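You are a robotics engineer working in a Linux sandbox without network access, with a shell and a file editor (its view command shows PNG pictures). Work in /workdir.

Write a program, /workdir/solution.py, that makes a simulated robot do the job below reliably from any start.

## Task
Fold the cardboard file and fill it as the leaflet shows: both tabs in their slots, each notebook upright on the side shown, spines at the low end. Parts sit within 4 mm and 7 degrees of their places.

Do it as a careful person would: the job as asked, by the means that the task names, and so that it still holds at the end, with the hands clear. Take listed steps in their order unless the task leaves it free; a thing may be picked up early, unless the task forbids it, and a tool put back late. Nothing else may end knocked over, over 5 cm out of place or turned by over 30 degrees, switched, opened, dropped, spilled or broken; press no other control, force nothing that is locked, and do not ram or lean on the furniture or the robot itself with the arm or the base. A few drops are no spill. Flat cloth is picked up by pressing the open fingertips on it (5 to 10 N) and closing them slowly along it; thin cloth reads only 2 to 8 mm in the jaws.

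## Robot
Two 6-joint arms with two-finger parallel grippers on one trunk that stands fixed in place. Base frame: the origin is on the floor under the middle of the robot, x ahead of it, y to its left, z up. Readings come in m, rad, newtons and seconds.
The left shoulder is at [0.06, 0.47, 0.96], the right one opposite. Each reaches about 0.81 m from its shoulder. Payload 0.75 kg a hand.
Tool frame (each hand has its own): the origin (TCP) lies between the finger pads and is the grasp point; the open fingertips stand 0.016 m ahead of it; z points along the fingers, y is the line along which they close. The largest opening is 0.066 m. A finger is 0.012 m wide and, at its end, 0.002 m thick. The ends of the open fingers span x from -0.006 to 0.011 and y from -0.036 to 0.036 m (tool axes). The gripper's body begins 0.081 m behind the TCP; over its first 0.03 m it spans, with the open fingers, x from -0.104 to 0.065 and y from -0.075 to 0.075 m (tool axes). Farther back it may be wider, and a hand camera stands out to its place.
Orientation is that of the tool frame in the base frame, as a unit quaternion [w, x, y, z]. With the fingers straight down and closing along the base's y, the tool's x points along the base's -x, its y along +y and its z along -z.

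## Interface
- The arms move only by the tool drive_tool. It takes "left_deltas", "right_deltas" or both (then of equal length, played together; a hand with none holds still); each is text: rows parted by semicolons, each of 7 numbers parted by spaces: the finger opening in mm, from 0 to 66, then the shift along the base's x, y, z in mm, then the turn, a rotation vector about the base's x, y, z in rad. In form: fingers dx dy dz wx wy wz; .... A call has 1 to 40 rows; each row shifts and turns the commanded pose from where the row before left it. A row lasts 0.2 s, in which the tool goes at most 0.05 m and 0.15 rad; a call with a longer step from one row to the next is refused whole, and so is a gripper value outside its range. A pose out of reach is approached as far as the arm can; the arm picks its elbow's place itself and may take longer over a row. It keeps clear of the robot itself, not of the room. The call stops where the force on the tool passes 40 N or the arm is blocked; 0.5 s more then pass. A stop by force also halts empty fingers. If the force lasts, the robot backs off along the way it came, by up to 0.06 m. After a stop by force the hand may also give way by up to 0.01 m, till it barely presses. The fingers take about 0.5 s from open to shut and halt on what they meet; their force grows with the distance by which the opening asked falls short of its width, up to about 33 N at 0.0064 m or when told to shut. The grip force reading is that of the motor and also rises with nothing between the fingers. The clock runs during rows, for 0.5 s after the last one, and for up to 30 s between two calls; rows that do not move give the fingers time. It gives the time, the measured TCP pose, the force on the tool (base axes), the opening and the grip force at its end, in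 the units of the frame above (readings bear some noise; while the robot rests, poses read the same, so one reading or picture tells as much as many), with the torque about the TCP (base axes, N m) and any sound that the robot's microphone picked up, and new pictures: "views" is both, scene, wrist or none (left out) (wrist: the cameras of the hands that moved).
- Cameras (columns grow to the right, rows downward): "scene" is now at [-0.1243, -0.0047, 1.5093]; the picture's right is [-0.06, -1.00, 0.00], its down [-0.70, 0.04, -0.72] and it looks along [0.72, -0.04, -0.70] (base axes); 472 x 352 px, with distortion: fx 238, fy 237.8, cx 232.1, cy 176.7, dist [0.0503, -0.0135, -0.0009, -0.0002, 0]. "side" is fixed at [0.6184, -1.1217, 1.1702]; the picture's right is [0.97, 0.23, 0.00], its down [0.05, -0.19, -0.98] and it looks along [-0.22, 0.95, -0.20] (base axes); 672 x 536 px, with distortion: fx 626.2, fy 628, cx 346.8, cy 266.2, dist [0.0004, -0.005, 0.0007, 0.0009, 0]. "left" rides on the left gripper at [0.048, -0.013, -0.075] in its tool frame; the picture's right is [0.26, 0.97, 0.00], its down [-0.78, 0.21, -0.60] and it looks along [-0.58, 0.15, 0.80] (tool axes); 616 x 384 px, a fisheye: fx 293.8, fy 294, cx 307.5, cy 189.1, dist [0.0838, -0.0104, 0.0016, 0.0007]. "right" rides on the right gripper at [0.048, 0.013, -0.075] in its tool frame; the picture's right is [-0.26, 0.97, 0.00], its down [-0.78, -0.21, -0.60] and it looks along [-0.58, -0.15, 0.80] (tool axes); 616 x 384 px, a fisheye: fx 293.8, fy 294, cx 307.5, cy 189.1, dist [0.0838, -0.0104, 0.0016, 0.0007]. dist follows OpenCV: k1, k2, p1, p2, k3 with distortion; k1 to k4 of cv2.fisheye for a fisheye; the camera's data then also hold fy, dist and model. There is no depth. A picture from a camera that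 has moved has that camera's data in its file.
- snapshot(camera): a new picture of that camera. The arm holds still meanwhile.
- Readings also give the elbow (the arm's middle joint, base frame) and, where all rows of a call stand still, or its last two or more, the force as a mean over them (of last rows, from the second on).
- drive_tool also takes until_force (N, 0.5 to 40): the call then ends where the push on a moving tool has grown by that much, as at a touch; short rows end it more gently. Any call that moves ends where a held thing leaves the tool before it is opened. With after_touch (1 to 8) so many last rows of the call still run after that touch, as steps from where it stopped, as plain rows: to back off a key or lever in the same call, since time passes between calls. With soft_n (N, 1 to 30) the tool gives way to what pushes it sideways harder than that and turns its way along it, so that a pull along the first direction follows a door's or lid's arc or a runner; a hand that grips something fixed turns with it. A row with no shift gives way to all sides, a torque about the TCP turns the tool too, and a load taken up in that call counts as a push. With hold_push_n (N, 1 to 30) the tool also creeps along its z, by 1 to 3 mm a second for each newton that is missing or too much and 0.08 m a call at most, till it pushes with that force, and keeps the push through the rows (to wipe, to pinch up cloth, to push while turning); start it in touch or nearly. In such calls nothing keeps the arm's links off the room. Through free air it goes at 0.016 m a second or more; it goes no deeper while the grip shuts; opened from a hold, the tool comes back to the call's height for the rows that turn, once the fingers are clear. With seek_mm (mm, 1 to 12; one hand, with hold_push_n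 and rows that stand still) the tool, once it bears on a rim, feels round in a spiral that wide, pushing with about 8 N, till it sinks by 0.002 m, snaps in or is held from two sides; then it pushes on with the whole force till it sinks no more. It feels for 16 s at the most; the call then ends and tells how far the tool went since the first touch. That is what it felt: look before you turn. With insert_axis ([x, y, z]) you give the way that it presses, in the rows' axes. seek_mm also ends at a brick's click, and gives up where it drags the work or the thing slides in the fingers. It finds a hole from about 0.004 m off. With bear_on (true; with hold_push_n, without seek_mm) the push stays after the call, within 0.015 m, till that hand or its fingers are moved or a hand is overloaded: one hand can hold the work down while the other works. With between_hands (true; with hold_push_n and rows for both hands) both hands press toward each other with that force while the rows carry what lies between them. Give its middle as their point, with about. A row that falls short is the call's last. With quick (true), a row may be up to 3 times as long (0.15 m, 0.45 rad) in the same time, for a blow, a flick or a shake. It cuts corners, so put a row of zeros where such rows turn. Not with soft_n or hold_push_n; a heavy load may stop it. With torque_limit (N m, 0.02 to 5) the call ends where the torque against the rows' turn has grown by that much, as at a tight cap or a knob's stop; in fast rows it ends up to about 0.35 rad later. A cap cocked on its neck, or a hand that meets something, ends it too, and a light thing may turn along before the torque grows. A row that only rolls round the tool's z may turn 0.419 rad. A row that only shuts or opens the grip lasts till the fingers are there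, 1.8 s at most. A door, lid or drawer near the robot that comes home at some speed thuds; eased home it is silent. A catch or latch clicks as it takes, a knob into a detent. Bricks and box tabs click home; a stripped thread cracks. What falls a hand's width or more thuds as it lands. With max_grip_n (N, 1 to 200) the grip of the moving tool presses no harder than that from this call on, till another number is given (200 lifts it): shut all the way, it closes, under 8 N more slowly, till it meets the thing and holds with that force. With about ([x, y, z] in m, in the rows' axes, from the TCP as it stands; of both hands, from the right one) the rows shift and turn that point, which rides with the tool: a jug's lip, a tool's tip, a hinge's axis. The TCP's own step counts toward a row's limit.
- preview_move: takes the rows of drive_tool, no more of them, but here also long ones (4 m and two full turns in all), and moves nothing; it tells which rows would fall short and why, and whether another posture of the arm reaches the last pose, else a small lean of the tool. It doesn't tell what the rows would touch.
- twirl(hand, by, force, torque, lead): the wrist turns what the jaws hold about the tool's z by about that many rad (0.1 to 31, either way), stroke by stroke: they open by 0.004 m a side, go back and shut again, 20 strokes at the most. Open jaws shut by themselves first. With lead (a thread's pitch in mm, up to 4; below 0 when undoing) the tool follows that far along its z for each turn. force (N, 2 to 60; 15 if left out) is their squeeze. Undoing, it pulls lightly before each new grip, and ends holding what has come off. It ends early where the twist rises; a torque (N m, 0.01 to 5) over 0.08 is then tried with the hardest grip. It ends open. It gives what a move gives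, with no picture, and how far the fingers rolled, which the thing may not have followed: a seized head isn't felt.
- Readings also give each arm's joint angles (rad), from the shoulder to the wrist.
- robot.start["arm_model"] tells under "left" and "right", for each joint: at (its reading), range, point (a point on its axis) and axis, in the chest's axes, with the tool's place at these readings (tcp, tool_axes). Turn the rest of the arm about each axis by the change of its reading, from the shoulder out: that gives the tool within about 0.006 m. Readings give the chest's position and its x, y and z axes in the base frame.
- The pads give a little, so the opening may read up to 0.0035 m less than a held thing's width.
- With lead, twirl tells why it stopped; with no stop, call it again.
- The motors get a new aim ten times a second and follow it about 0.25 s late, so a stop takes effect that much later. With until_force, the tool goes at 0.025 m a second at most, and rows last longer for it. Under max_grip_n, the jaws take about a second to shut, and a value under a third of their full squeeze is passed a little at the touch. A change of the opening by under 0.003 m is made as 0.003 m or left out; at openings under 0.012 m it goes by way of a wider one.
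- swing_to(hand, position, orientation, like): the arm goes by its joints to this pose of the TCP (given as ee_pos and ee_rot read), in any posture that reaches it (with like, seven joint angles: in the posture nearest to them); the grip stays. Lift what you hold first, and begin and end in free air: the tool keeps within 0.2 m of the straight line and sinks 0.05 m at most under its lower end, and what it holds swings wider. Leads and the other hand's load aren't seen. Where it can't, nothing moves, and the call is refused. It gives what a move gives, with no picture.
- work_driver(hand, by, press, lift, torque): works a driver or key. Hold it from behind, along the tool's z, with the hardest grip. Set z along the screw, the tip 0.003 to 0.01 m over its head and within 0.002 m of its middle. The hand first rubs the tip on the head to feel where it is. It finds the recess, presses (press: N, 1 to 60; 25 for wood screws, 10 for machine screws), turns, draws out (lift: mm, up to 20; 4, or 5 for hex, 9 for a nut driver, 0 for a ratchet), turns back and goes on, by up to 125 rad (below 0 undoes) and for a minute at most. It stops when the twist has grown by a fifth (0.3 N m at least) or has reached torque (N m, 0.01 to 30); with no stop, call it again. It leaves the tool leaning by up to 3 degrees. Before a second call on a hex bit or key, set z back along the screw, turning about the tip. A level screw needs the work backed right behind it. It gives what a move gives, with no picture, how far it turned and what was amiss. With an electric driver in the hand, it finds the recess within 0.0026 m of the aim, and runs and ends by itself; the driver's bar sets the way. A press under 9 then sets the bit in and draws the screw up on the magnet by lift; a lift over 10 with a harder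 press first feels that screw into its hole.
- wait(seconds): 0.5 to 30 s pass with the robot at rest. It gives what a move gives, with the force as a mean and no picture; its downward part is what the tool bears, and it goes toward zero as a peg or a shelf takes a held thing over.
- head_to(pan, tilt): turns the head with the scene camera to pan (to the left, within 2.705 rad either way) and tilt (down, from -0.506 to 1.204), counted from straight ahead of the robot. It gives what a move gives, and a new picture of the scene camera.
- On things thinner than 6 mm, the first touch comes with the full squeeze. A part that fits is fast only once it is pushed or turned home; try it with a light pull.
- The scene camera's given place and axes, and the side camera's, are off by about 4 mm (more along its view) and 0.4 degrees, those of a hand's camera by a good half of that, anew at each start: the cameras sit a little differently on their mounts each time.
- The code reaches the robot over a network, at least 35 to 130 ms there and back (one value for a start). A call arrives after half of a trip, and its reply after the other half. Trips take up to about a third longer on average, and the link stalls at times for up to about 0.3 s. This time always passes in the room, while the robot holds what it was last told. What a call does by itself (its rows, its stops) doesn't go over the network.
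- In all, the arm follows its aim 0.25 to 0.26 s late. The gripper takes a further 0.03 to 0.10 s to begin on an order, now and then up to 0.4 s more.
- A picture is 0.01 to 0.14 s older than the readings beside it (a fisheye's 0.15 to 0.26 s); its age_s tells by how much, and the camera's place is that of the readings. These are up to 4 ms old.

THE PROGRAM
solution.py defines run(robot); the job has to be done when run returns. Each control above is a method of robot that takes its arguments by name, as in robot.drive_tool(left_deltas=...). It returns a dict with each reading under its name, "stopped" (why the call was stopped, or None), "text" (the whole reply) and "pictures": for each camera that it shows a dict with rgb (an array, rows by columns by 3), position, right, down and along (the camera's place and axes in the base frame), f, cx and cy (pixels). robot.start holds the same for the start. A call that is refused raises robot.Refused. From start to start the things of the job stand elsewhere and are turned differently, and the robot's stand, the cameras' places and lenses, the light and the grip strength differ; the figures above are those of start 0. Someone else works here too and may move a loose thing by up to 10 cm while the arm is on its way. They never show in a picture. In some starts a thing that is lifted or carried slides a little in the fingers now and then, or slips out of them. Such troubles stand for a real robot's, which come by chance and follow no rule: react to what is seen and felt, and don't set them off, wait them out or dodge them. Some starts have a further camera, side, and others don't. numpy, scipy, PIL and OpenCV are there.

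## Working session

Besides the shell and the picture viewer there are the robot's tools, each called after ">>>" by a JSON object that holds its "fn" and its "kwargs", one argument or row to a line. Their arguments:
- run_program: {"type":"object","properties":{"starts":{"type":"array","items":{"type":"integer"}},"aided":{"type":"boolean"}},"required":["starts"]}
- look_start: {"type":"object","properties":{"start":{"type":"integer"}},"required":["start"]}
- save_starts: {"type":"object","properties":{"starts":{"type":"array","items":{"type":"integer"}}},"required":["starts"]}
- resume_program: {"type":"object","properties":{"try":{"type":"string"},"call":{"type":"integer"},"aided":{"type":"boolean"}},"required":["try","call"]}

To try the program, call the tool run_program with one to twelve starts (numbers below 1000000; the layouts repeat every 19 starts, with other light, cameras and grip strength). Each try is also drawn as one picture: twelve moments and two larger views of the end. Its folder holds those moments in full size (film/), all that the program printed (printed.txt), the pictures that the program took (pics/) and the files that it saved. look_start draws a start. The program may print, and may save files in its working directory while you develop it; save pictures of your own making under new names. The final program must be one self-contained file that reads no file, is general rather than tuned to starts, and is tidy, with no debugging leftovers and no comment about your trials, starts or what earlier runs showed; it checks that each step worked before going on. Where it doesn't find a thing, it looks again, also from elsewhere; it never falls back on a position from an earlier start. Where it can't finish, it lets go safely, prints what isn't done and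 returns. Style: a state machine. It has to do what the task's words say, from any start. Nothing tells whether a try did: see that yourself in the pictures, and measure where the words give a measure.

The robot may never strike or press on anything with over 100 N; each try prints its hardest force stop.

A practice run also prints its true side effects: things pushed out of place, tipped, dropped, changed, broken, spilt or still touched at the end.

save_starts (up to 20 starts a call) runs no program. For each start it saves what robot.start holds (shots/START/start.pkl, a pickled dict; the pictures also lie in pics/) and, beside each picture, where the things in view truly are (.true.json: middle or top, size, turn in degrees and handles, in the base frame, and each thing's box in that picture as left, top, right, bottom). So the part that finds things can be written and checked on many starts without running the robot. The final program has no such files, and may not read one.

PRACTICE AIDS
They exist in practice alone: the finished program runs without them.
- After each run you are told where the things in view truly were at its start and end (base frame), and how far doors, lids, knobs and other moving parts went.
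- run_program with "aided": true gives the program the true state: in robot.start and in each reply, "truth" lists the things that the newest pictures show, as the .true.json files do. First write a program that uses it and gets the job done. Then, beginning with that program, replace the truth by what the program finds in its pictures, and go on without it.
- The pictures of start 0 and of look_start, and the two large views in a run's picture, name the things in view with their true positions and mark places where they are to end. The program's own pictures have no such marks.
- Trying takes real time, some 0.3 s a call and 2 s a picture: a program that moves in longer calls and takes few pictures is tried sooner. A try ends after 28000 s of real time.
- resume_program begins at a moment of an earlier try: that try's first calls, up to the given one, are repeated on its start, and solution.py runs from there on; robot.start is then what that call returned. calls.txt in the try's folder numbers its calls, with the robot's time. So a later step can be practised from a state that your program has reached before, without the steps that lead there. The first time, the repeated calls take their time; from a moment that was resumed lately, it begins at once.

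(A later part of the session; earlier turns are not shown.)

```bash
cd /workdir; cat src/10_base.py src/20_kin.py src/50_room.py
```

```text
"""Fold the cardboard file and stand both notebooks in it, as the leaflet shows.

Lengths are in mm, joint angles in rad, the angles of the card in degrees.
"""
import re
from collections import Counter, namedtuple
from copy import copy
from functools import partial

import cv2
import numpy as np
from scipy.ndimage import binary_dilation, binary_opening, gaussian_filter, label, map_coordinates
from scipy.spatial.transform import Rotation

TABLE = 740.0
X, Y, Z = np.eye(3)
HERE = np.eye(4)


class Trouble(Exception):
    """A step could not be done or did not work."""


class Lost(Trouble):
    """The file has to be searched for."""


# ---------------------------------------------------------------- geometry

def unit(v):
    v = np.asarray(v, float)
    return v / np.maximum(np.linalg.norm(v, axis=-1, keepdims=True), 1e-12)


def cs(degrees):
    return np.array([np.cos(np.radians(degrees)), np.sin(np.radians(degrees))])


def rotation(vector):
    vector = np.asarray(vector, float)
    return Rotation.from_rotvec(vector.reshape(-1, 3)).as_matrix().reshape(*vector.shape, 3)


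def turn_between(a, b):
    return Rotation.from_matrix(b[:3, :3] @ a[:3, :3].T).as_rotvec()


def pose(axes=np.eye(3), origin=(0, 0, 0)):
    axes, origin = np.asarray(axes, float), np.asarray(origin, float)
    out = np.zeros(np.broadcast_shapes(axes.shape[:-2], origin.shape[:-1]) + (4, 4))
    out[..., :3, :3], out[..., :3, 3], out[..., 3, 3] = axes, origin, 1
    return out


def shift(x=0.0, y=0.0, z=0.0):
    return pose(origin=(x, y, z))


def inverse(frame):
    return np.linalg.inv(frame)


def carry(frame, points):
    """Points (n, 3) or one point of a frame, or of many frames, in the parent's axes."""
    points = np.asarray(points, float)
    if points.ndim == 1:
        return frame[..., :3, :3] @ points + frame[..., :3, 3]
    return points @ np.swapaxes(frame[..., :3, :3], -1, -2) + frame[..., None, :3, 3]


def hinge(point, axis, degrees):
    axes = rotation(np.multiply.outer(np.radians(degrees), np.asarray(axis, float)))
    return pose(axes, point - axes @ np.asarray(point, float))


def twist(v):
    return pose(rotation(v[3:]), v[:3])


def untwist(frame):
    return np.r_[frame[:3, 3], turn_between(HERE, frame)]


def on_table(spot):
    """The frame of a thing that stands at x, y and is turned by so many degrees."""
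    spot = np.asarray(spot, float)
    origin = np.stack([spot[..., 0], spot[..., 1], spot[..., 0] * 0 + TABLE], -1)
    return pose(rotation(np.multiply.outer(np.radians(spot[..., 2]), Z)), origin)


def spot_of(frame):
    return np.stack([frame[..., 0, 3], frame[..., 1, 3], np.degrees(np.arctan2(frame[..., 1, 0], frame[..., 0, 0]))], -1)


def spot_way(start, goals):
    way = goals - start
    way[..., 2] = (way[..., 2] + 180) % 360 - 180
    return way


def spot_distance(start, goals):
    return np.linalg.norm(spot_way(start, goals) * (1, 1, 2), axis=-1)


def grid(*ranges):
    return np.stack(np.meshgrid(*ranges, indexing='ij'), -1).reshape(-1, len(ranges))


def blend(a, b, t):
    axes = rotation(np.multiply.outer(t, turn_between(a, b))) @ a[:3, :3]
    return pose(axes, a[:3, 3] + np.multiply.outer(t, b[:3, 3] - a[:3, 3]))


def fill_in(start, goals, step, angle):
    """The poses after start, through the goals, at most a step and an angle apart."""
    path = []
    for goal in goals:
        far = np.linalg.norm(goal[:3, 3] - start[:3, 3]) / step
        n = max(1, int(np.ceil(max(far, np.linalg.norm(turn_between(start, goal)) / angle))))
        path.extend(blend(start, goal, np.arange(1, n + 1) / n))
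        start = goal
    return path


def box_distance(points, frame, half):
    out = abs(frame[:3, :3].T @ points.reshape(-1, 3).T - (frame[:3, 3] @ frame[:3, :3])[:, None]) - half[:, None]
    return (np.sqrt((np.maximum(out, 0) ** 2).sum(0)) + np.minimum(out.max(0), 0)).reshape(points.shape[:-1])


# -------------------------------------------------------------- kinematics

SHOULDER = {'left': np.array([60., 470, 960]), 'right': np.array([60., -470, 960])}
SENSE = {'left': np.array([-1., 1, 1, -1, 1, -1]), 'right': np.ones(6)}
LOWEST = np.array([-3.05, -1.815, 0.035, -3.05, -1.83, -3.05])
HIGHEST = np.array([3.05, 1.22, 3.106, 3.05, 2.199, 3.05])
UPPER_ARM, KINK, FOREARM, HAND = np.hypot(300, 60), np.arctan2(60, 300), 300.0, 199.7


def chain(side, joints):
    """The tool's pose, and each joint's axis and a point on it."""
    q = joints * SENSE[side]
    turns = rotation(q[:, None] * [Z, Y, Y, Z, Y, Z])
    r = [turns[0]]
    for turn in turns[1:]:
        r.append(r[-1] @ turn)
    elbow = SHOULDER[side] + r[1] @ [60, 0, 300]
    wrist = elbow + FOREARM * r[2][:, 2]
    axes = np.array([Z, r[0][:, 1], r[0][:, 1], r[2][:, 2], r[3][:, 1], r[4][:, 2]])
    points = np.array([SHOULDER[side], SHOULDER[side], elbow, wrist, wrist, wrist])
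    return pose(r[5], wrist + HAND * r[5][:, 2]), axes * SENSE[side][:, None], points


def forward(side, joints):
    return chain(side, joints)[0]


def jacobian(side, joints):
    tool, axes, points = chain(side, joints)
    return np.cross(axes, tool[:3, 3] - points).T


def weight_torque(side, joints):
    """What the arm's own weight asks of each joint, in N m."""
    tool, axes, points = chain(side, joints)
    masses = ((2, 0.6 * points[2] + 0.4 * points[1], 0.8), (3, (points[3] + points[2]) / 2, 0.75),
              (6, carry(tool, (-15, 0, -130)), 0.9))
    torque = np.zeros(6)
    for n, at, kg in masses:
        torque[:n] += (axes[:n] * np.cross(at - points[:n], -9.81e-3 * kg * Z)).sum(1)
    return torque


def bend(reach, height):
    """Shoulder and elbow angles that put the wrist so far from the shoulder."""
    cosine = (reach ** 2 + height ** 2 - UPPER_ARM ** 2 - FOREARM ** 2) / (2 * UPPER_ARM * FOREARM)
    elbow = np.arccos(np.clip(cosine, -1, 1))
    lean = np.arctan2(reach, height) - np.arctan2(FOREARM * np.sin(elbow), UPPER_ARM + FOREARM * np.cos(elbow))
    return lean - KINK, elbow + KINK


def solve(side, tools):
    """Joint angles for tool poses, for both postures of the wrist: (2, ..., 6)."""
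    axes = tools[..., :3, :3]
    wrist = tools[..., :3, 3] - HAND * axes[..., 2] - SHOULDER[side]
    pan = np.arctan2(wrist[..., 1], wrist[..., 0])
    lean, elbow = bend(np.hypot(wrist[..., 0], wrist[..., 1]), wrist[..., 2])
    c1, s1, c, s = np.cos(pan), np.sin(pan), np.cos(lean + elbow), np.sin(lean + elbow)
    rows = [[c1 * c, s1 * c, -s], [-s1, c1, 0 * s], [c1 * s, s1 * s, c]]
    w = np.stack([np.stack(row, -1) for row in rows], -2) @ axes
    pitch = np.arccos(np.clip(w[..., 2, 2], -1, 1))
    return SENSE[side] * np.stack([np.stack(
        [pan, lean, elbow, np.arctan2(k * w[..., 1, 2], k * w[..., 0, 2]), k * pitch,
         np.arctan2(k * w[..., 2, 1], -k * w[..., 2, 0])], -1) for k in (1, -1)])


# ------------------------------------------------------------ room to move

TIP = shift(3.2, 0, 16)
FLIP = pose(rotation(np.pi * Z))
PLATFORM = (shift(-100, 0, 700), np.array([275, 620, 130]))
LEAFLET, LEAFLET_HALF = hinge((0, 0, 0), X, -28) @ shift(z=150), np.array([210, 8, 150])
RACK = np.array([164, 124, 70])
# Balls round the gripper's body, its neck and its open fingers, from the fingertips: x, y, z and radius.
BODY = np.array([(-3, -55, -111, 26), (-3, 55, -111, 26), (-3, 0, -111, 26), (-83, 0, -116, 30), (45, 0, -94, 22),
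                 (-3, 0, -156, 40), (-3, 0, -216, 45)], float)
GRIPPER = np.vstack([BODY, (0, 0, -61, 20)])
SHUT_HAND = np.vstack([GRIPPER, (0, 0, -10, 20)])
OPEN_HAND = np.vstack([GRIPPER, [(0, s * y, z, r) for s in (-1, 1) for y, z, r in ((35, -6, 8), (44, -45, 18))]])


def body_balls(tips):
    """The balls of the gripper's body at some poses, either way round."""
    centres = carry(np.array([tips, tips @ FLIP]), BODY[:, :3])
    return np.concatenate([centres, centres[..., :1] * 0 + BODY[:, 3:]], -1).reshape(-1, 4)


def ball_gaps(these, those):
    return np.linalg.norm(these[..., None, :3] - those[:, :3], axis=-1) - these[..., 3:] - those[:, 3]


class Room:
    """What stands round the file, and where the table is bare."""

    CORNER, CELL = np.array([100, -600]), 10

    def __init__(self):
        self.things = {'platform': PLATFORM}
        self.bare = np.ones((90, 140), bool)
        self.rack, self.leaflet, self.books = None, None, {}
        self.file_states, self.reserved = [], []

    def put(self, book, frame):
        self.books[book.name], self.things[book.name] = frame, standing(frame, book.size)

    def put_rack(self, spot, books):
        self.rack, self.things['rack'] = spot, standing(on_table(spot), RACK)
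        for book in books:
            self.put(book, on_table(spot) @ book.slot)

    def put_leaflet(self, spot):
        self.leaflet, self.things['leaflet'] = spot, (on_table(spot) @ LEAFLET, LEAFLET_HALF)
        self.things.setdefault('wall', (on_table(spot) @ shift(y=250), np.array([500, 50, 900])))

    def in_rack(self, book):
        return self.books[book.name][2, 3] > TABLE + 7

    def without(self, *names):
        other = copy(self)
        other.things = {name: box for name, box in self.things.items() if name not in names}
        return other

    def hiding(self, book):
        """The boxes that may hide a notebook."""
        files = [(on_table(state[:3]) @ frame, half) for state in self.file_states for frame, half in FILE_BOXES]
        return [*self.without(book.name).things.values(), *files]

    def clearance(self, points):
        return np.min([box_distance(points, *box) for box in (*self.things.values(), *self.reserved)], 0)

    def distance(self, points):
        """As clearance, but also from the table and from the file in any state that it may be in."""
        cards = [card_distance(state, points).min(-1) for state in self.file_states]
        return np.min([self.clearance(points), points[..., 2] - TABLE, *cards], 0)

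    def holds(self, shape, spots, gap=14):
        """Whether the points of a shape fit at these spots: on bare table, and clear of everything."""
        points = carry(on_table(spots), shape)
        cells = np.round((points[:, shape[:, 2] < 30, :2] - self.CORNER) / self.CELL).astype(int)
        cells = np.clip(cells, 0, np.array(self.bare.shape) - 1)
        return self.bare[cells[..., 0], cells[..., 1]].all(1) & (self.clearance(points).min(1) > gap)


class Reach:
    """An arm's kinematics with the errors of this robot: of its stand, its joints and its camera's mount."""

    SPREAD = np.array([10, 10, 5, 0.0055, 0.0055, 0.02] + [0.003] * 3 + [0.04] * 3 + [2.6] * 3 + [0.0026] * 3)

    def __init__(self, side, errors=np.zeros(18)):
        self.side, self.errors, self.offsets = side, errors, errors[6:12]
        self.stand = shift(*SHOULDER[side]) @ twist(errors[:6]) @ shift(*-SHOULDER[side])

    def tip(self, joints):
        return self.stand @ forward(self.side, joints + self.offsets) @ TIP

    def joints(self, tips):
        return solve(self.side, inverse(self.stand) @ tips @ inverse(TIP)) - self.offsets

    def gaps(self, tips, room):
        """How near the gripper and the forearm come to things and to the shoulder, and how near to the table."""
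        balls = carry(tips, SHUT_HAND[:, :3])
        floor = (balls[..., :-1, 2] - TABLE - GRIPPER[:, 3]).min(-1)
        shoulder = np.linalg.norm(balls[..., :2] - SHOULDER[self.side][:2], axis=-1) - 90
        shoulder += np.maximum(balls[..., 2] - 1000, 0)
        return (np.minimum(room.clearance(balls), shoulder) - SHUT_HAND[:, 3]).min(-1), floor

    def elbow_and_wrist(self, tips):
        """Where they are, from the shoulder."""
        wrist = carry(tips @ inverse(TIP), (0, 0, -HAND)) - SHOULDER[self.side]
        reach = np.hypot(wrist[..., :1], wrist[..., 1:2])
        lean = bend(reach, wrist[..., 2:])[0] + KINK
        return UPPER_ARM * np.concatenate([np.sin(lean) * wrist[..., :2] / reach, np.cos(lean)], -1), wrist

    def link_gaps(self, tips, points):
        """How near some points (..., k, 3) come to the middle lines of the arm's links."""
        elbow, wrist = self.elbow_and_wrist(tips)
        links = [a + t * (b - a) for a, b in ((0, elbow), (elbow, wrist)) for t in np.linspace(0, 1, 7)]
        return np.min([np.linalg.norm(points - SHOULDER[self.side] - at[..., None, :], axis=-1).min(-1) for at in links], 0)

    def spare_torque(self, tips, load):
        """How many N m more the shoulder could raise, with a load in the fingers."""
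        tips = inverse(self.stand) @ tips
        elbow, wrist = self.elbow_and_wrist(tips)
        moment = 8.4 * elbow + 9.5 * wrist + (3 + load) * (carry(tips, (0, 0, -16)) - SHOULDER[self.side])
        return 12.3 - (moment[..., :2] * unit(wrist[..., :2])).sum(-1) / 1000

    def margins(self, paths, room, straightest=0.25):
        """How easily paths (n, poses, 4, 4) are followed, by flip and wrist posture; in rad, 20 mm count 0.3."""
        out = []
        for tips in (paths, paths @ FLIP):
            q = self.joints(tips)
            margin = np.minimum(0.1 + np.minimum(q - LOWEST, HIGHEST - q).min(-1), abs(q[..., 4] + self.offsets[4]))
            margin = np.minimum(margin, q[..., 2] - KINK - straightest).min(-1)
            margin[abs(np.diff(q, axis=-2)).max((-1, -2), initial=0) > 1] = -1
            fair = margin.max(0) > 0
            things, floor = self.gaps(tips[fair], room)
            margin[:, fair] = np.minimum(margin[:, fair], np.minimum(0.015 * things, 0.1 + 0.03 * floor).min(-1))
            out.append(margin)
        return np.array(out)
```

```bash
cd /workdir; cat dev/spy.py; grep -h -o "the arm would meet[^)]*)" -r runs/092_start244/calls.txt runs/092_start244/printed.txt | sort | uniq -c | head; ls runs/092_start244
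```

```text
"""Development harness: logs, marks for resuming, and the true state."""
import sys,pickle,glob,os,time,traceback,json
sys.path.insert(0,'/workdir/dev')
import sol
from sol import *
np.set_printoptions(precision=1,suppress=True,linewidth=200)
AB={'fs':('side',-1),'ss':('side',1),'fsle':('ear',-1,-1),'fste':('ear',-1,1),'ssle':('ear',1,-1),'sste':('ear',1,1),'tow':('outer',1),'twt':('top',1),'tiw':('inner',1),'low':('outer',-1),'lwt':('top',-1),'liw':('inner',-1)}
PIV={k:PANELS[n].point for k,n in AB.items()}; PIV.update(fste=(94,-92.8,1.5),sste=(94,92.8,1.5),fsle=(-94,-61.2,1.5),ssle=(-94,61.2,1.5))
def short(name): return ''.join(w[0] for w in name.replace('cardboard file','').split()) if name.startswith('cardboard file') else None
W=np.eye(4)
def true_file(th,old):
    st=np.zeros(15) if old is None else old.copy(); t={short(n):x for n,x in th.items() if short(n) is not None}
    for k,n in AB.items():
        if k in t: st[SLOT[n]]=t[k]['now']
    A=[];B=[];U=[];V=[]
    for k,x in t.items():
        if k=='': A.append((0,0,1.5)); B.append(x['centre'])
        elif k in AB: M=panel_frame(AB[k],st); U.append(M[:3,:3]@PANELS[AB[k]].axis); V.append(x['axis']); A.append(carry(M,PIV[k])); B.append(x['pivot'])
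    if len(A)<2: return st,99,list(AB)
    A=np.array(A); B=1000*np.array(B); a0,b0=A.mean(0),B.mean(0)
    R=Rotation.align_vectors(np.vstack([B-b0,100*np.array(V)]),np.vstack([A-a0,100*np.array(U)]))[0].as_matrix()
    st[:3]=spot_of(W@pose(R,b0-R@a0)); return st,np.degrees(np.arccos(min(1,R[2,2]))),[k for k in AB if k not in t]
def text(st,stale=()):
    a=lambda *ks:'/'.join('%.0f%s'%(st[SLOT[AB[k]]]+0.,'?'*(k in stale)) for k in ks).replace('-0','0')
    return '@%.0f,%.0f,%.0f F %s S %s L %s T %s'%(*st[:3],a('fs','fsle','fste'),a('ss','ssle','sste'),a('low','lwt','liw'),a('tow','twt','tiw'))
class Spy:
    def __init__(s,robot):
        s.r=robot; s.start=robot.start; s.Refused=robot.Refused; s.out=open('out.txt','w',buffering=1); s.truth={t['name']:t for t in robot.start.get('truth',[])}; s.fresh={}; s.notes=[]; s.time=0
    def pr(s,*a): print(*a,file=s.out)
    def __getattr__(s,name):
        def call(**kw):
            try: r=getattr(s.r,name)(**kw)
            except s.Refused as e: s.notes.append('REFUSED %s %s'%(name,str(e)[:90])); raise
            s.time=r.get('time_s',s.time)
            if name in('snapshot','head_to') or kw.get('views'): t={t['name']:t for t in r.get('truth',[])}; s.truth.update(t); s.fresh.update(t)
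            for l in r['text'].split('\n'):
                if l.startswith('heard'): s.notes.append(l[7:])
                elif 'left the tool' in l: s.notes.append('slip')
                elif l.startswith('stopped'):
                    s.notes.append('STOP '+l.split(':')[1].split('(')[0].strip()[:50])
                    if name=='swing_to': s.notes.append(l+str(np.round(kw['like'],2).tolist())+str(r[kw['hand']+'_joint angles'])+str(r[kw['hand']+'_ft_force']))
                elif 'short' in l and not l.startswith('stops so') and name=='drive_tool': s.notes.append('SHORT '+l[:100])
            return r
        return call
def pack(v): return dict(lens={k:x for k,x in v.lens.items() if k!='rgb'},png=cv2.imencode('.png',v.rgb)[1],place=v.place)
def unpack(d,side='left'): return View({**d['lens'],'rgb':cv2.imdecode(d['png'],1)},d['place'],free_of_fingers(side) if side else None)
KEPT=[0]
def keep(kind,**d):
    with open('data%s.pkl'%(KEPT[0]//25 or ''),'ab') as f: pickle.dump((kind,d),f)
    KEPT[0]+=1
def records(run):
    for i in range(20):
        p=run+'/data%s.pkl'%(i or '')
        if not os.path.exists(p): return
        with open(p,'rb') as f:
            while True:
                try: yield pickle.load(f)
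                except EOFError: break
START=int(os.getcwd().split('start')[-1]) if 'start' in os.getcwd() else None
def true_book(truth,b):
    t=truth[b.name+' notebook']; return W@on_table((*1000*np.array(t['centre'][:2]),t['yaw']))@shift(z=1000*t['centre'][2]-b.size[2]/2-TABLE),t['tilt']
def ints(v): return ','.join('%.0f'%(x+0.) for x in v).replace('-0','0')
def tenths(v): return ','.join('%.1f'%x for x in v)
_call=Arm.call; JOB=[None]; SHOOT=[]
def traced(arm,control,**kw):
    _call(arm,control,**kw); j=JOB[0]
    if j is not None and j.state is not None:
        r=arm.reply; d=dict(n=arm.robot.r._n,side=arm.side,control=control,doing=j.doing,state=j.state,target=arm.target,tip=arm.tip,goal=arm.goal,joints=arm.joints,opening=arm.opening,width=arm.width,force=arm.read('ft_force'),grip=arm.read('grasp_force'),push=arm.push,stopped=r['stopped'],rows=kw.get(arm.side+'_deltas','').count(';')+1,bias=arm.bias,errors=arm.reach.errors,fn=[f.name for f in traceback.extract_stack(limit=6)[:-1] if f.name not in('drive','play','perform')][-2:])
        if control!='swing_to' and any(j.doing.startswith(x) for x in SHOOT) and arm.tip[2,3]<TABLE+130:
            p=arm.robot.r.snapshot(camera=arm.side); d['view']=pack(View(p['pictures'][arm.side],arm.camera(arm.joints))); d['true']=true_file({t['name']:t for t in p.get('truth',[])},j.true)
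        with open('trace.pkl','ab') as f: pickle.dump(d,f)
Arm.call=traced
class SpyEyes(Eyes):
    def scene(s,*head):
        v=super().scene(*head)
        if head: keep('scene',view=pack(v),head=head,truth=list(s.robot.truth.values()))
        return v
    def look_from(s,arm,places):
        views=Eyes.look_from(arm,places); s.views+=views; return views
    def find_file(s,arm,guesses,creases,boxes=()):
        s.views=[]; j=s.job; s.robot.fresh={}; st=None; t0=time.process_time()
        try: st=super().find_file(arm,guesses,creases,boxes); return st
        finally:
            doing=j.doing; j.note_truth(st,len(s.views),bool(boxes))
            keep('file',views=[pack(v) for v in s.views],side=arm.side,before=j.state,expected=j.expected,guesses=guesses,creases=creases,boxes=s.in_the_way(arm,boxes),true=j.true,found=st,doing=doing,truth=dict(s.robot.truth))
    def find_book(s,arm,book,frame,fit=fit_book):
        s.views=[]; r=s.robot; r.fresh={}; F=None; j=s.job; boxes=s.room.hiding(book)+arm.partner.boxes(arm.partner.target)
        try: F=super().find_book(arm,book,frame,fit); return F
        finally:
            keep('book',views=[pack(v) for v in s.views],side=arm.side,book=book.name,frame=frame,held=fit is not fit_book,tip=arm.partner.target,read=arm.partner.tip,boxes=boxes,found=F,state=j.state,truth=dict(r.truth),arm=arm.partner.boxes(arm.partner.target),filed={n:s.room.things[n] for n in j.filed})
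            if book.name+' notebook' in r.fresh:
                T,tilt=true_book(r.fresh,book); m=shift(z=book.size[2]/2); j.true=true_file(r.truth,j.true)[0]; P=inverse(on_table(j.true[:3])@book.place)@T
                txt='   %s %s%d true%s tilt %.1f'%(book.name,'held' if fit is not fit_book else arm.side[0],len(s.views),' @'+tenths(P[:3,3])+' yaw %.1f'%spot_of(P)[2] if abs(P[:2,3]).max()<250 and arm.side=='left' else '',tilt)
                if F is not None: txt+=' err '+tenths((inverse(T@m)@F@m)[:3,3])+' yaw %.1f seen %s'%(spot_of(inverse(T)@F)[2],tenths(np.degrees(untwist(inverse(on_table(spot_of(F)))@F)[3:5])))
            else: txt='   %s unseen'%book.name
            r.pr(txt,'FAILED'*(F is None),' '.join(r.notes)); r.notes.clear()
    def still_there(s,view,outline,frame):
        ok=Eyes.still_there(view,outline,frame); j=s.job; what=outline.args
        keep('hover',view=pack(view),side=j.working.side,what=what if outline.func is contour else (what[0].name,what[1]),boxes=view.boxes,state=j.state,true=true_file(s.robot.truth,j.true)[0],truth=dict(s.robot.truth),doing=j.doing,ok=ok)
        if not ok: s.robot.notes.append('MOVED?')
        return ok
class Logged(Job):
    true=None; doing='begin'; stop_at=None; force={}
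    def __init__(s,robot):
        super().__init__(robot); s.eyes=SpyEyes(robot,s.room); s.eyes.job=s; s.eyes.views=[]
    def calibrate(s):
        if s.robot.truth:
            W[:]=HERE; W[:]=on_table(s.state[:3])@inverse(on_table(true_file(s.robot.truth,None)[0][:3])); keep('W',W=W.copy())
        return super().calibrate()
    def choose_way(s,step):
        s.doing=step.name; w=super().choose_way(step)
        if step.name in s.force: order=s.force[step.name]; n=len(step.moves(s.state)); w=w//n*n+order[(s.tries[step.name]-1)%len(order)]
        s.doing='%s:%s(%.2f)'%(step.name.replace('the ',''),w if isinstance(step,Fold) else '%s,%s,%d'%s.planner.ways_to_load(step)[w],s.planner.ease(step,s.state,s.state[None,:3])[w,0]); return w
    def slide(s,arm,script):
        s.doing='slide %s %s'%(arm.side[0],ints(spot_of(on_table(s.state[:3])@script.carried[-1]))); return super().slide(arm,script)
    def decide(s):
        nxt=super().decide()
        if s.stop_at and s.stop_at(s,nxt): return None
        return nxt
    def recover(s,trouble): s.robot.notes.append('RECOVER(%s)'%str(trouble)[:60]); return super().recover(trouble)
    def note_truth(s,st=None,n=0,brief=False):
        r=s.robot; t=''
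        if r.truth:
            s.true,tilt,stale=true_file(r.fresh,s.true); t=text(s.true,stale)+(' TILT %.0f'%tilt if tilt>1.5 else '')
            if st is None: t+=' LOST'
            else:
                d=st-s.true; d[:3]=spot_way(s.true[:3],st[:3].copy()); bad=['%s%+.0f'%(k,d[SLOT[x]]) for k,x in AB.items() if abs(d[SLOT[x]])>(4 if x[0] in('side','outer') else 9) and k not in stale]
                t+=' e%.0f'%np.hypot(*d[:2])*int(np.hypot(*d[:2])>2.5)+' yaw%+.0f'%d[2]*int(abs(d[2])>1.5)+(' !'+','.join(bad) if bad else '')+' v%d'%n*(n>2)
            if st is not None and (brief or s.filed):
                e='(file err %s%s)'%(tenths(spot_of(inverse(on_table(s.true[:3]))@on_table(st[:3]))),' v%d'%n*(n>2)); t+=' '+e
                if brief: r.notes.append(e); return
        elif st is not None: t=text(st)
        r.pr('%4d %-28s %s %s'%(r.r._n,s.doing,t,' '.join(r.notes))); r.notes.clear(); s.doing='(look)'
def launch(robot,cls,**attrs):
    spy=Spy(robot); t=time.time(); pickle.dump(dict(spy.start),open('start.pkl','wb')); job=JOB[0]=cls(spy)
    for k,v in attrs.items(): setattr(cls,k,staticmethod(v) if callable(v) else v)
    try: job.run(job.survey)
    except Exception: spy.pr(traceback.format_exc()[-900:])
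    spy.pr('END',job.doing,' '.join(spy.notes),'sim %.0f real %.0f cpu %.0f'%(spy.time,time.time()-t,time.process_time()))
calls.txt
data.pkl
data1.pkl
data2.pkl
film
film.png
out.txt
pics
printed.txt
solution.py
start.pkl
trace.pkl
```

```bash
cd /workdir; cat src/60_moves.py
```

```text
# ------------------------------------------------------------ folding moves
# A move is a script of fingertip poses in the file's frame: z along the fingers, y as they close.

FINGER_BACK = np.array([(s * x, -y, -z) for s in (-1, 1) for x, y, z in ((6, 2, 0), (10, 12.5, 20), (14, 29, 45))])


class Script(list):
    """Actions of an arm that move one panel of the file, with all that hangs on it."""

    def __init__(self, state, panel):
        super().__init__()
        self.state, self.panel = state, panel
        self.carried = (HERE,)  # the frames that the whole file passes through
        self.aloft = None       # poses of the hand, and where parts of the file then stand high
        self.approach = None    # how many actions bring the hand to the card
        self.holds = []         # grips for the other hand, of which one must hold the file meanwhile

    def go(self, *poses, opening=None, step=20, angle=0.1):
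        self.append(('move', poses, dict(opening=opening, step=step, angle=angle)))
        return self

    def engage(self):
        self.approach = self.approach or len(self)
        return self

    def do(self, action, *args):
        self.engage().append((action, args, {}))
        return self

    def path(self, actions=None):
        poses = [p for action, args, _ in self[:actions] if action == 'move' for p in args]
        return np.array(poses[:1] + fill_in(poses[0], poses[1:], 45, 0.25))

    def card_gaps(self, path, panels):
        """How near the gripper's body comes to some panels, for both ways round."""
        balls = carry(shift(z=TABLE) @ np.array([path, path @ FLIP]), BODY[:, :3])
        gaps = card_distance(np.r_[0, 0, 0, self.state[3:]], balls) - BODY[:, 3:]
        return gaps[..., panels].min((1, 2, 3), initial=np.inf)

    def margins(self, arm, spots):
        """How easily an arm plays this with the file at some spots: by flip, wrist posture and spot."""
        path, approach = self.path(), self.path(self.approach)
        pushed = [('ear', s, self.panel[1]) for s in (FIRST, SECOND) if self.panel[0] == 'outer']
        still = [self.panel not in ('floor', *lineage(name)) and name not in pushed for name in PANELS]
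        gaps = np.minimum(self.card_gaps(approach, slice(None)), self.card_gaps(path, still))
        files = on_table(spots)[:, None]
        margins = np.minimum(arm.reach.margins(files @ path, arm.room), 0.13 + 0.015 * gaps[:, None, None])
        if self.aloft:
            fair = margins.max((0, 1)) > 0
            gaps = arm.reach.link_gaps(files[fair] @ self.aloft[0], carry(files[fair], self.aloft[1])).min(1)
            margins[..., fair] = np.minimum(margins[..., fair], 0.008 * (gaps - 70))
        return margins

    def hold_margins(self, arm, spots):
        """How easily the other arm takes each hold, clear of this one: by hold and spot."""
        files, path, out = on_table(spots)[:, None], self.path(), []
        mine = body_balls(path)
        for hold in self.holds:
            tip = hold.path()[-1:]
            margin, others = hold.margins(arm.partner, spots).max((0, 1)), body_balls(tip)
            fair = files[margin > 0]
            links = np.minimum(arm.reach.link_gaps(fair @ path[::2], carry(fair, others[:, :3])).min(1),
                               arm.partner.reach.link_gaps(fair @ tip, carry(fair, mine[::3, :3]))[:, 0])
            margin[margin > 0] = np.minimum(margin[margin > 0], 0.008 * (links - 90))
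            out.append(np.minimum(margin, 0.01 * ball_gaps(mine, others).min()))
        return np.array(out)


def hand(tip, along, closing):
    z = unit(along)
    y = unit(closing - z * (z @ closing))
    return pose(np.array([np.cross(y, z), y, z]).T, tip)


def back(tip, distance):
    return tip @ shift(z=-distance)


def up(tip, distance):
    return shift(z=distance) @ tip


def face_hold(point, heading):
    """The fingers lie on both faces of the flat card and point along a heading."""
    return hand((*point, CARD / 2), (*cs(heading), 0), Z)


def at_angle(state, name, hold):
    """Where a hold on a panel is, as a function of that panel's crease."""
    return lambda angle: panel_frame(name, altered(state, {name: angle})) @ hold


def sweep(where, start, end, n=5):
    return [where(angle) for angle in np.linspace(start, end, n)]


def hook_ear(state, s, press, grip):
    """One fingertip holds the side down while the other lifts the low ear by its edge."""
    crease = np.array([-EAR_X, 58 * s, 0])
    anchor, ear = crease + (30, 0, CARD), EAR_TIP - EAR_X

    def jaws(angle, gap=0):
        edge = crease + (ear + gap) * np.array([-cs(angle)[0], 0, cs(angle)[1]])
        closing = unit(edge - anchor)
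        return hand((anchor + edge) / 2, closing * closing[2] - Z, closing)

    script = Script(state, ('ear', s, LOW)).go(up(jaws(0), 70), opening=64).go(up(jaws(0, 6), 12)).go(jaws(0, 6), step=4)
    script.do('press', press).do('grip', 38, grip).do('press', 20).go(*sweep(jaws, 0, 65)[1:], angle=0.05)
    return script.do('pause', 1).do('loosen').go(up(jaws(65), 70))


def scoop(state, name, edge, heading, slope, depth, nip, spare):
    """Slide one finger under a panel's edge and shut on it while raising it to the hand's slope."""
    rest = state[SLOT[name]]
    slope = max(slope, rest)
    tip = at_angle(state, name, face_hold(edge, heading))(slope)
    along, normal = tip[:3, 2], tip[:3, 1]
    inward = unit(np.cross(panel_frame(name, state)[:3, :3] @ PANELS[name].axis, Z))
    inward *= np.sign(inward @ along)

    def rim(angle):
        return at_angle(state, name, shift(*edge))(angle)[:3, 3]

    def under(angle, opening):
        return pose(tip[:3, :3], rim(angle) + deep * along + opening / 2 * normal)

    lowest = (FINGER_BACK @ tip[2, :3]).min()
    deep = np.clip((rim(rest)[2] + lowest - 2) / -along[2], 2, depth)
    angles = np.linspace(rest, slope, 5)
    wedge = deep * np.tan(np.radians(slope - angles)) + CARD
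    wide = np.clip(wedge[0] + spare, 24, 64)
    before = shift(*-(18 + deep * (along @ inward)) * inward) @ under(rest, wide)
    closing = np.linspace(wide, wedge[0], 4)[1:]
    script = Script(state, name).go(up(before, 60), opening=wide).go(before).go(under(rest, wide), step=8)
    script.go(*[under(rest, w) for w in closing], opening=closing, step=50).do('grip', 0, nip)
    script.go(*map(under, angles[1:], wedge[1:]), step=50)
    script.do('grip', 12).go(back(under(slope, 8), deep - depth), step=5).do('grip', 0, FULL)
    return script, face_hold(edge + depth * cs(heading), heading), slope


def let_go(script, tip, opening, distance):
    return script.do('grip', opening).go(back(tip, distance), up(back(tip, distance), 35))


def start_side(state, s, slope, skew, roll):
    """Roll a flat side up by its low ear, so that a finger fits under it afterwards."""
    side, ear = ('side', s), ('ear', s, LOW)
    script, hold, slope = scoop(state, ear, np.array([-EAR_TIP, 62 * s]), -skew * s, slope, 20, 12, 13)
    script.panel = side

    def at(ear_angle, side_angle):
        return panel_frame(ear, altered(state, {ear: ear_angle, side: side_angle})) @ hold

    end = at(46, 0.38 * roll)
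    script.go(at(50, 12), at(40, 25), at(38, roll), angle=0.07).do('pause', 0.5).go(at(38, 0.6 * roll), end)
    return let_go(script, end, 22, 45)


def raise_side(state, s, x, skew, slope):
    name = 'side', s
    script, hold, slope = scoop(state, name, np.array([x, s * side_top(x)]), (skew - 90) * s, slope, 36, 22, 22)
    at = at_angle(state, name, hold)
    script.go(*sweep(at, slope, 102, 6)).do('pause', 0.5).go(*sweep(at, 102, 54))
    return let_go(script, at(54), 24, 60)


def fold_side(state, s, skew, slope):
    """Fold a side well past upright, or it springs out of the walls later.

    The fingers lie across the low ear's crease and keep it flat, so that it does not meet the floor.
    """
    name = 'side', s
    script, hold, slope = scoop(state, name, np.array([-93 - skew / 6, 87 * s]), (skew - 90) * s, slope, 28, 22, 22)
    at = at_angle(state, name, hold)
    script.go(*sweep(at, slope, 124, 7)).do('pause', 0.5).go(*sweep(at, 124, 68))
    return let_go(script, at(68), 26, 55)


def fold_ear(state, s, e, skew, far=122, rest=68):
    """Grip an ear from above and turn it far enough to stay near an angle."""
    name, top = ('ear', s, e), 142 if e == TALL else 79
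    heading = -s * (90 + e * skew)
    at = at_angle(state, name, face_hold((e * (116 - skew / 4), s * (top - 20)), heading))
    start = at(state[SLOT[name]])
    script = Script(state, name).go(back(start, 65), opening=24).go(start, step=10).do('grip', 0, FULL)
    script.go(*sweep(at, state[SLOT[name]], far, 8)).do('pause', 0.5).go(*sweep(at, far, rest))
    return script.do('grip', 14).go(back(at(rest), 65))


def take_side(state, s, x, skew, panel='floor', depth=25):
    """Grip a raised side by its faces."""
    at = at_angle(state, ('side', s), face_hold((x, s * (side_top(x) - depth)), (skew - 90) * s))
    rest = at(state[SLOT['side', s]])
    return Script(state, panel).go(back(rest, depth + 47), opening=36).go(rest, step=12).do('grip', 0, FULL), at, rest


def fold_outer_wall(state, e, s, x, skew, slide):
    """Stand the file on its end: the table folds the strip that lies on it."""
    script, _, rest = take_side(state, s, x, skew * e)
    t = np.linspace(0, 1, 7)
    lift, angle = (15, 96) if e == TALL else (9, 103)
    way = np.outer(t, -e * slide * X) + np.outer(np.minimum(2 * t, (2 + t) / 3), lift * Z)
    script.carried = pose(origin=way) @ hinge((e * WALL_X[e][0], 0, 0), e * Y, angle * t)
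    tipped = script.carried @ rest
    strip = [along_strip(-e, strip_angles(state, -e), d) for d in np.linspace(-40, WALL_X[-e][3] - WALL_X[-e][2], 4)]
    script.aloft = tipped, carry(script.carried, [(-e * x, 0, z) for x, z in strip])
    script.go(*tipped).do('pause', 1).go(*tipped[::-1])
    return script.do('grip', 36).go(back(rest, 72))


def along_strip(e, angles, distance):
    """How far out and how high a point of the inner wall is."""
    x = WALL_X[e]
    lengths = (x[1] - x[0], x[2] - x[1], distance)
    return np.array([x[0], CARD / 2]) + cs(np.cumsum(angles)) @ lengths


def over_end(e, point, pitch, across=True):
    """A hand in the middle plane; at a pitch of 90 it points down, at less it points inward."""
    along = np.array([-e * cs(pitch)[0], 0, -cs(pitch)[1]])
    return hand((e * point[0], 0, point[1]), along, Y if across else np.cross(Y, along))


def holds_for(state, e):
    """How the other hand may keep the file from sliding while one end is worked on."""
    places = ((10, 30), (10, 0), (25, 55), (0, -25)) if e == TALL else ((55, 15), (45, 40), (65, -10), (66, -35))
    holds = [take_side(state, s, x, skew * e)[0] for s in (FIRST, SECOND) for x, skew in places]
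    return holds + [take_low_wall(state, skew)[0] for skew in (0, 30, -30) if e == TALL and latched(state, LOW)]


def take_low_wall(state, skew):
    tip = hand((3.4 - WALL_X[LOW][0] - 40 * cs(state[SLOT['outer', LOW]])[0], 0, 34), (0, cs(skew)[1], -cs(skew)[0]), X)
    return Script(state, 'floor').go(back(tip, 95), opening=40).go(tip, step=12).do('grip', 0, FULL), tip


def curl_wall(state, e, pitch, skew):
    """Push the strip up with shut fingers, over and down into the file, so that it bends at its top."""
    outer, bent = state[SLOT['outer', e]], strip_angles(state, e)[1:].sum()
    spot, beyond, stands = (80, 70, (76, 75, 72, 65, 55)) if e == TALL else (36, 50, (100, 97, 90, 80, 68))
    first = np.clip(outer + bent - 10, 25, pitch)
    under = over_end(e, (0, 0), first)
    under = pose(rotation(np.radians(skew) * unit(np.cross(under[:3, 2], Y)) * e)) @ under
    over = pose(rotation(np.radians(0.35 * skew) * X * e)) @ over_end(e, (0, 0), pitch)

    def at(outer, bend, gap=0):
        x, z = along_strip(e, (outer, 0.93 * bend, 0.07 * bend), spot) + (5.5 + gap) * cs(outer + bend - 90)
        return shift(e * x, 0, z) @ blend(under, over, np.interp(outer + bend, (first + 10, 190), (0, 1)))

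    start = at(outer, bent, 10)
    shapes = [(stand, bend) for stand, bend in zip(stands, (20, 55, 100, 130, 161)) if bend > bent + 15]
    script = Script(state, ('outer', e)).go(back(start, beyond), opening=0).go(start, step=12).engage()
    for a, b in zip([(outer, bent), *shapes], shapes):
        script.go(*[at(*shape) for shape in np.linspace(a, b, 3)[1:]], step=9)
    script.holds = holds_for(state, e)
    return script.do('pause', 0.5).go(up(at(*shapes[-1], 10), 2 * spot + 15), step=12)


def straddle_wall(state, e, pitch, stand):
    """Put the open fingers over the curled strip and stand it up between them; gives where the outer one then is."""
    rest = strip_angles(state, e)
    wide, gap, height = (64, 14, 34) if e == TALL else (40, 7, 13)

    def apex(outer):
        return along_strip(e, (outer, 0, 0), WALL_X[e][1] - WALL_X[e][2])

    def over(point, pitch, deep, gap):
        return over_end(e, point + (CARD / 2 + gap - wide / 2) * cs(pitch - 90) - deep * cs(pitch), pitch, False)

    touch = (wide - 6) * np.tan(np.radians(rest.sum() - 90 - pitch))
    deep = max(touch + 8, 0.4 * (wide - 6))
    script = Script(state, ('outer', e)).go(over(apex(rest[0]), pitch, min(touch, 0) - 45, gap), opening=wide)
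    script.go(over(apex(rest[0]), pitch, touch - 8, gap), step=12).engage()
    script.go(*[over(apex(rest[0] + t * (stand - rest[0])), pitch + t * (90 - pitch),
                     deep + t * (0.68 * (wide - 6) - deep), gap * max(0, 1 - 3 * t)) for t in np.linspace(0, 1, 7)], step=8)
    finger = max(WALL_X[e][0], apex(stand)[0]) + CARD / 2
    script.holds = holds_for(state, e)
    return script.go(upright(e, finger, wide, height), step=6).do('go_on_alone'), finger


def upright(e, outer_finger, opening, height):
    return over_end(e, (outer_finger - opening / 2, height), 90, False)


def seat_tab(script, e, finger, height):
    """Let the tab drop into its slot, then stroke down the doubled wall, which takes the inner one home."""
    script.do('grip', 14).go(upright(e, finger, 10, height)).do('grip', 0, 5)
    script.go(upright(e, finger, 10, height - 8), step=2).do('pause', 0.5)
    script.do('grip', 14, FULL).do('grip', 20).do('grip', 40)
    return script.go(upright(e, finger + 18, 40, height), upright(e, finger + 18, 40, 152 if e == TALL else 92))


def latch_low_wall(state, pitch):
    script, finger = straddle_wall(state, LOW, pitch, 92)
    for opening in (33, 29, 26, 22, 19, 16, 13, 10):
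        script.go(upright(LOW, finger, opening, 13), opening=opening, step=50)
    return seat_tab(script.do('grip', 0, FULL), LOW, finger, 14)


def latch_tall_wall(state, pitch, stand):
    """The wall leans while the fingers close: the tab then digs in and bends the second crease, but does not jam."""
    def astride(outer, opening):
        point = (WALL_X[TALL][0], CARD / 2) + 38 * cs(outer) + (opening - CARD) / 2 * cs(outer + 90)
        return over_end(TALL, point, outer, False)

    script, finger = straddle_wall(state, TALL, pitch, stand)
    shut = WALL_X[TALL][0] + CARD / 2
    for opening in (57, 52, 47, 42, 37, 33, 29, 26):
        script.go(upright(TALL, np.interp(opening, (10, 116 - stand), (shut, finger)), opening, 34), opening=opening, step=50)
    script.go(astride(72, 26), step=6, angle=0.06)
    for opening in (22, 19, 16, 13):
        script.go(astride(72, opening), opening=opening)
    script.do('grip', 0, FULL).do('press', 8).go(astride(82, 10), astride(94, 10), step=4, angle=0.05).do('pause', 0.5)
    return seat_tab(script.do('grip', 13).do('grip', 0).do('press', 0), TALL, shut, 40)


def stand_side(state, s, x, skew):
    """Bring a side upright, so that its ears slide into the doubled end walls."""
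    script, at, _ = take_side(state, s, x, skew, ('side', s), 30)
    script.do('press', 9).go(*sweep(at, state[SLOT['side', s]], 95), step=8).do('pause', 0.5)
    return script.go(at(90)).do('press', 0).do('grip', 24).go(back(at(90), 75))


def ways_to_slide(state, carried):
    """Scripts that slide the file through some frames: by a flat strip's edges, by a side or by the low wall."""
    goal, scripts = carried[-1], []

    def add(script, tip, opening, retreat):
        script.carried = carried
        script.go(*carried @ up(tip, 3), goal @ tip, step=18, angle=0.08).do('grip', opening).go(back(goal @ tip, retreat))
        scripts.append(script)

    for pitch in (90, 110, 70):
        for e, x in ((LOW, 188), (TALL, 245), (TALL, 315)):
            if abs(strip_angles(state, e)).max() < 6:
                tip = over_end(e, (x, 0.5), pitch)
                script = Script(state, 'floor').go(up(tip, 60), opening=WIDE).go(up(tip, 12)).go(tip, step=4)
                add(script.do('press', 4).do('grip', 0, 22).do('press', 0), tip, WIDE, 60)
    for s in (FIRST, SECOND):
        for x, skew in ((30, 0), (40, 35), (20, -35)) if state[SLOT['side', s]] > 33 else ():
            script, _, tip = take_side(state, s, x, skew)
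            add(script, tip, 30, 72)
    for skew in (0, 30, -30) if latched(state, LOW) else ():
        add(*take_low_wall(state, skew), 40, 95)
    return scripts


END_WORD = {LOW: 'low', TALL: 'tall'}
Fold = namedtuple('Fold', 'name done moves result')


def above(angles):
    """A test for whether any of some creases has passed its angle."""
    return lambda state: any(state[SLOT[name]] > angle for name, angle in angles.items())


def out_of_the_way(ear, side_folded, state):
    return state[SLOT[ear]] < 45 or side_folded(state)


def moves(make, *choices):
    return lambda state: [make(state, *choice) for choice in choices]


def plan_folds():
    """The folds in their order: how to tell that one is done, the ways to do it, and what it leaves."""
    sides, folds = ((FIRST, 'first'), (SECOND, 'second')), []
    for s, word in sides:
        side, low = ('side', s), ('ear', s, LOW)
        ways = [(s, *way, roll) for roll in (58, 52) for way in ((52, 15), (55, 25), (48, 0), (58, 35))]
        folds += [Fold(f'lift the {word} low ear', above({low: 19, side: 13}), moves(hook_ear, (s, 9, 13), (s, 4, 16), (s, 14, 22)), {low: 30}),
                  Fold(f'lift the {word} side', above({side: 13}), moves(start_side, *ways), {side: 22})]
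    for s, word in sides:
        ways = [(s, x, skew, slope) for slope in (55, 65) for x, skew in ((45, 20), (70, 0), (45, 40), (70, -20))]
        folds.append(Fold(f'raise the {word} side', above({('side', s): 38}), moves(raise_side, *ways), {('side', s): 48}))
        ways = [(s, *way) for way in ((40, 62), (28, 58), (50, 66), (40, 70), (15, 58), (28, 68))]
        done = above({('side', s): 57, **{('ear', other, TALL): 30 for other, _ in sides}})
        low, unbend = ('ear', s, LOW), [(s, LOW, skew, -8, 20) for skew in (15, 35, 0, 50)]
        folds += [Fold(f'ease back the {word} low ear', partial(out_of_the_way, low, done), moves(fold_ear, *unbend), {low: 22}),
                  Fold(f'fold the {word} side', done, moves(fold_side, *ways), {('side', s): 64, low: 17})]
    for e, end in ((TALL, 'tall'), (LOW, 'low')):
        for s, word in sides:
            ways = [(s, e, skew) for skew in (15, 35, 0, 50)]
            folds.append(Fold(f'fold the {word} {end} ear', above({('ear', s, e): 42}), moves(fold_ear, *ways), {('ear', s, e): 63}))
    for e, word, holds in ((TALL, 'tall', ((40, 45), (20, 35), (66, 55), (40, 55))), (LOW, 'low', ((0, 20), (-20, 10), (40, 30)))):
        ways = [(e, s, *hold, slide) for slide in (0, 110, 220) for hold in holds for s in (FIRST, SECOND)]
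        folds.append(Fold(f'raise the {word} wall', above({('outer', e): 28}), moves(fold_outer_wall, *ways),
                          {('outer', e): 35 if e == TALL else 47}))
    latches = {LOW: moves(latch_low_wall, (55,), (62,)),
               TALL: moves(latch_tall_wall, *[(pitch, stand) for pitch in (55, 62) for stand in (62, 66)])}
    for e, word, curled in ((LOW, 'low', (53, 68, 14)), (TALL, 'tall', (45, 84, 2))):
        strip = ('outer', e), ('top', e), ('inner', e)
        ways = [(e, pitch, skew) for skew in (0, 35, -35, 65, -65) for pitch in (98, 72)]
        shut = {**dict(zip(strip, (86, 89, 90))), **{('ear', s, e): 86 for s, _ in sides}}
        folds += [Fold(f'curl the {word} wall', partial(curled_over, e=e), moves(curl_wall, *ways), dict(zip(strip, curled))),
                  Fold(f'latch the {word} wall', partial(latched, e=e), latches[e], shut)]
    for s, word in sides:
        ways = [(s, x, skew) for x in (30, 0) for skew in (0, 25, -25, 45, -45)]
        folds.append(Fold(f'stand the {word} side', above({('side', s): 85}), moves(stand_side, *ways),
                          {('side', s): 90, ('outer', LOW): 90, ('outer', TALL): 90}))
    return folds


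FOLDS = plan_folds()
```

```bash
cd /workdir; sed -n 412,420p runs/092_start244/calls.txt | cut -c1-700; grep -c SHORT runs/0[89]*/out.txt | grep -v ':0'; grep -h SHORT runs/0[6789]*/out.txt | cut -c1-100 | head -40
```

```text
412 750.0 s drive_tool
413 751.4 s drive_tool
414 752.4 s drive_tool
415 753.2 s drive_tool
416 754.2 s wait
417 755.0 s drive_tool
418 755.8 s drive_tool
419 758.4 s drive_tool
420 759.4 s drive_tool
runs/080_start17/out.txt:1
runs/082_start132/out.txt:2
runs/088_start230/out.txt:1
runs/088_start241/out.txt:1
runs/091_start213/out.txt:1
runs/091_start244/out.txt:3
runs/092_start244/out.txt:8
runs/092_start250/out.txt:2
 510 latch tall wall:1(0.47)      @405,261,-180 F 44/83/56 S 44/83/58 L 83/79/100 T 38/43/93  SHORT 
 532 latch tall wall:2(0.52)      @480,261,-180 F 40/73/60 S 40/74/60 L 50/76/58 T 47/54/95  SHORT l
  16 (look)                       @239,253,-65 F 11/62/51 S 15/64/59 L 0/0/0 T 0/0/0 TILT 6  RECOVER
      83/84/95 T 75/10/10 dx 0 tilt 1 tip [132  22 210] w 0 SHORT right hand out of reach, approache
      87/89/89 S 46/89/89 dx -2 tilt 0 tip [28 88 62] w 3 SHORT left hand out of reach, approached a
      87/89/89 S 46/89/89 dx -2 tilt 0 tip [28 88 62] w 3 SHORT left hand out of reach, approached a
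      87/89/89 S 47/89/89 dx -1 tilt 0 tip [30 83 69] w 24 SHORT left hand out of reach, approached 
 164 (look)                       @479,305,-86 F 64/17/0 S 24/33/0 L 0/1/0? T 0/0/0  RECOVER SHORT l
 601 curl tall wall:2(0.32)       @423,218,130 F 50/86/63 S 50/86/62 L 86/85/94 T 45/84/2  SHORT lef
  83 orange                       @337,159,-50 F 0/0/0 S 0/0/0 L 0/0/0 T 0/0/0? e5 RECOVER(no room t
  98 orange                       @337,159,-50 F 0/0/0 S 0/0/0 L 0/0/0 T 0/0/0? e5 RECOVER(no room t
 422 fold first tall ear:2(0.27)  @329,410,-101 F 56/20/63 S 65/29/0 L 0/1/0 T 0/0/0 SHORT left hand
 596 slide l 360,100,-50          @376,105,-55 F 54/87/86 S 53/87/86 L 87/86/93 T 86/94/86 SHORT lef
 688 (look)                       @282,20,80 F 91/89/89 S 91/89/89 L 90/86/93 T 90/95/85 RECOVER(the
  70 slide l 360,200,-80          @362,268,-39 F 0/0/0 S 0/0/0 L 0/0/0 T 0/0/0 SHORT left hand out o
  89 slide l 360,200,-80          @401,247,-39 F 0/0/0 S 0/0/0 L 0/1/0 T 0/0/0? SHORT left hand out 
 479 slide l 300,260,-70          @298,259,-70 F 56/63/62 S 59/62/63 L 0/0/0 T 34/1/1 SHORT left han
  72 slide l 360,200,-80          @362,268,-39 F 0/0/0 S 0/0/0 L 0/0/0 T 0/0/0 SHORT left hand out o
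  90 slide l 360,200,-80          @404,246,-39 F 0/0/0 S 0/0/0 L 0/0/1 T 0/0/0 SHORT left hand out o
 429 fold first low ear:2(0.22)   @408,254,-34 F 58/16/60 S 63/17/62 L 0/0/0 T 0/0/0 v3 SHORT left h
 450 fold first low ear:2(0.22)   @408,254,-34 F 58/16/60 S 63/17/62 L 0/0/0 T 0/0/0 v3 SHORT left h
 471 fold first low ear:2(0.21)   @408,254,-34 F 58/16/60 S 63/17/62 L 0/0/0 T 0/0/0 v3 SHORT left h
 492 fold first low ear:2(0.21)   @408,254,-34 F 58/16/60 S 63/17/62 L 0/0/0 T 0/0/0 v3 SHORT left h
 513 fold first low ear:2(0.21)   @408,254,-34 F 58/16/60 S 63/17/62 L 0/0/0 T 0/0/0 v3 SHORT left h
 532 fold first low ear:0(0.08)   @425,258,-38 F 58/16/60 S 62/17/62 L 0/0/0 T 0/0/0 v3 SHORT left h
 557 curl low wall:0(0.35)        @345,100,-119 F 55/66/64 S 54/62/63 L 54/69/12 T 37/1/1? SHORT rig
 601 latch low wall:0(0.30)       @347,97,-120 F 54/87/64 S 54/87/63 L 87/85/94 T 35/1/1 SHORT right
```

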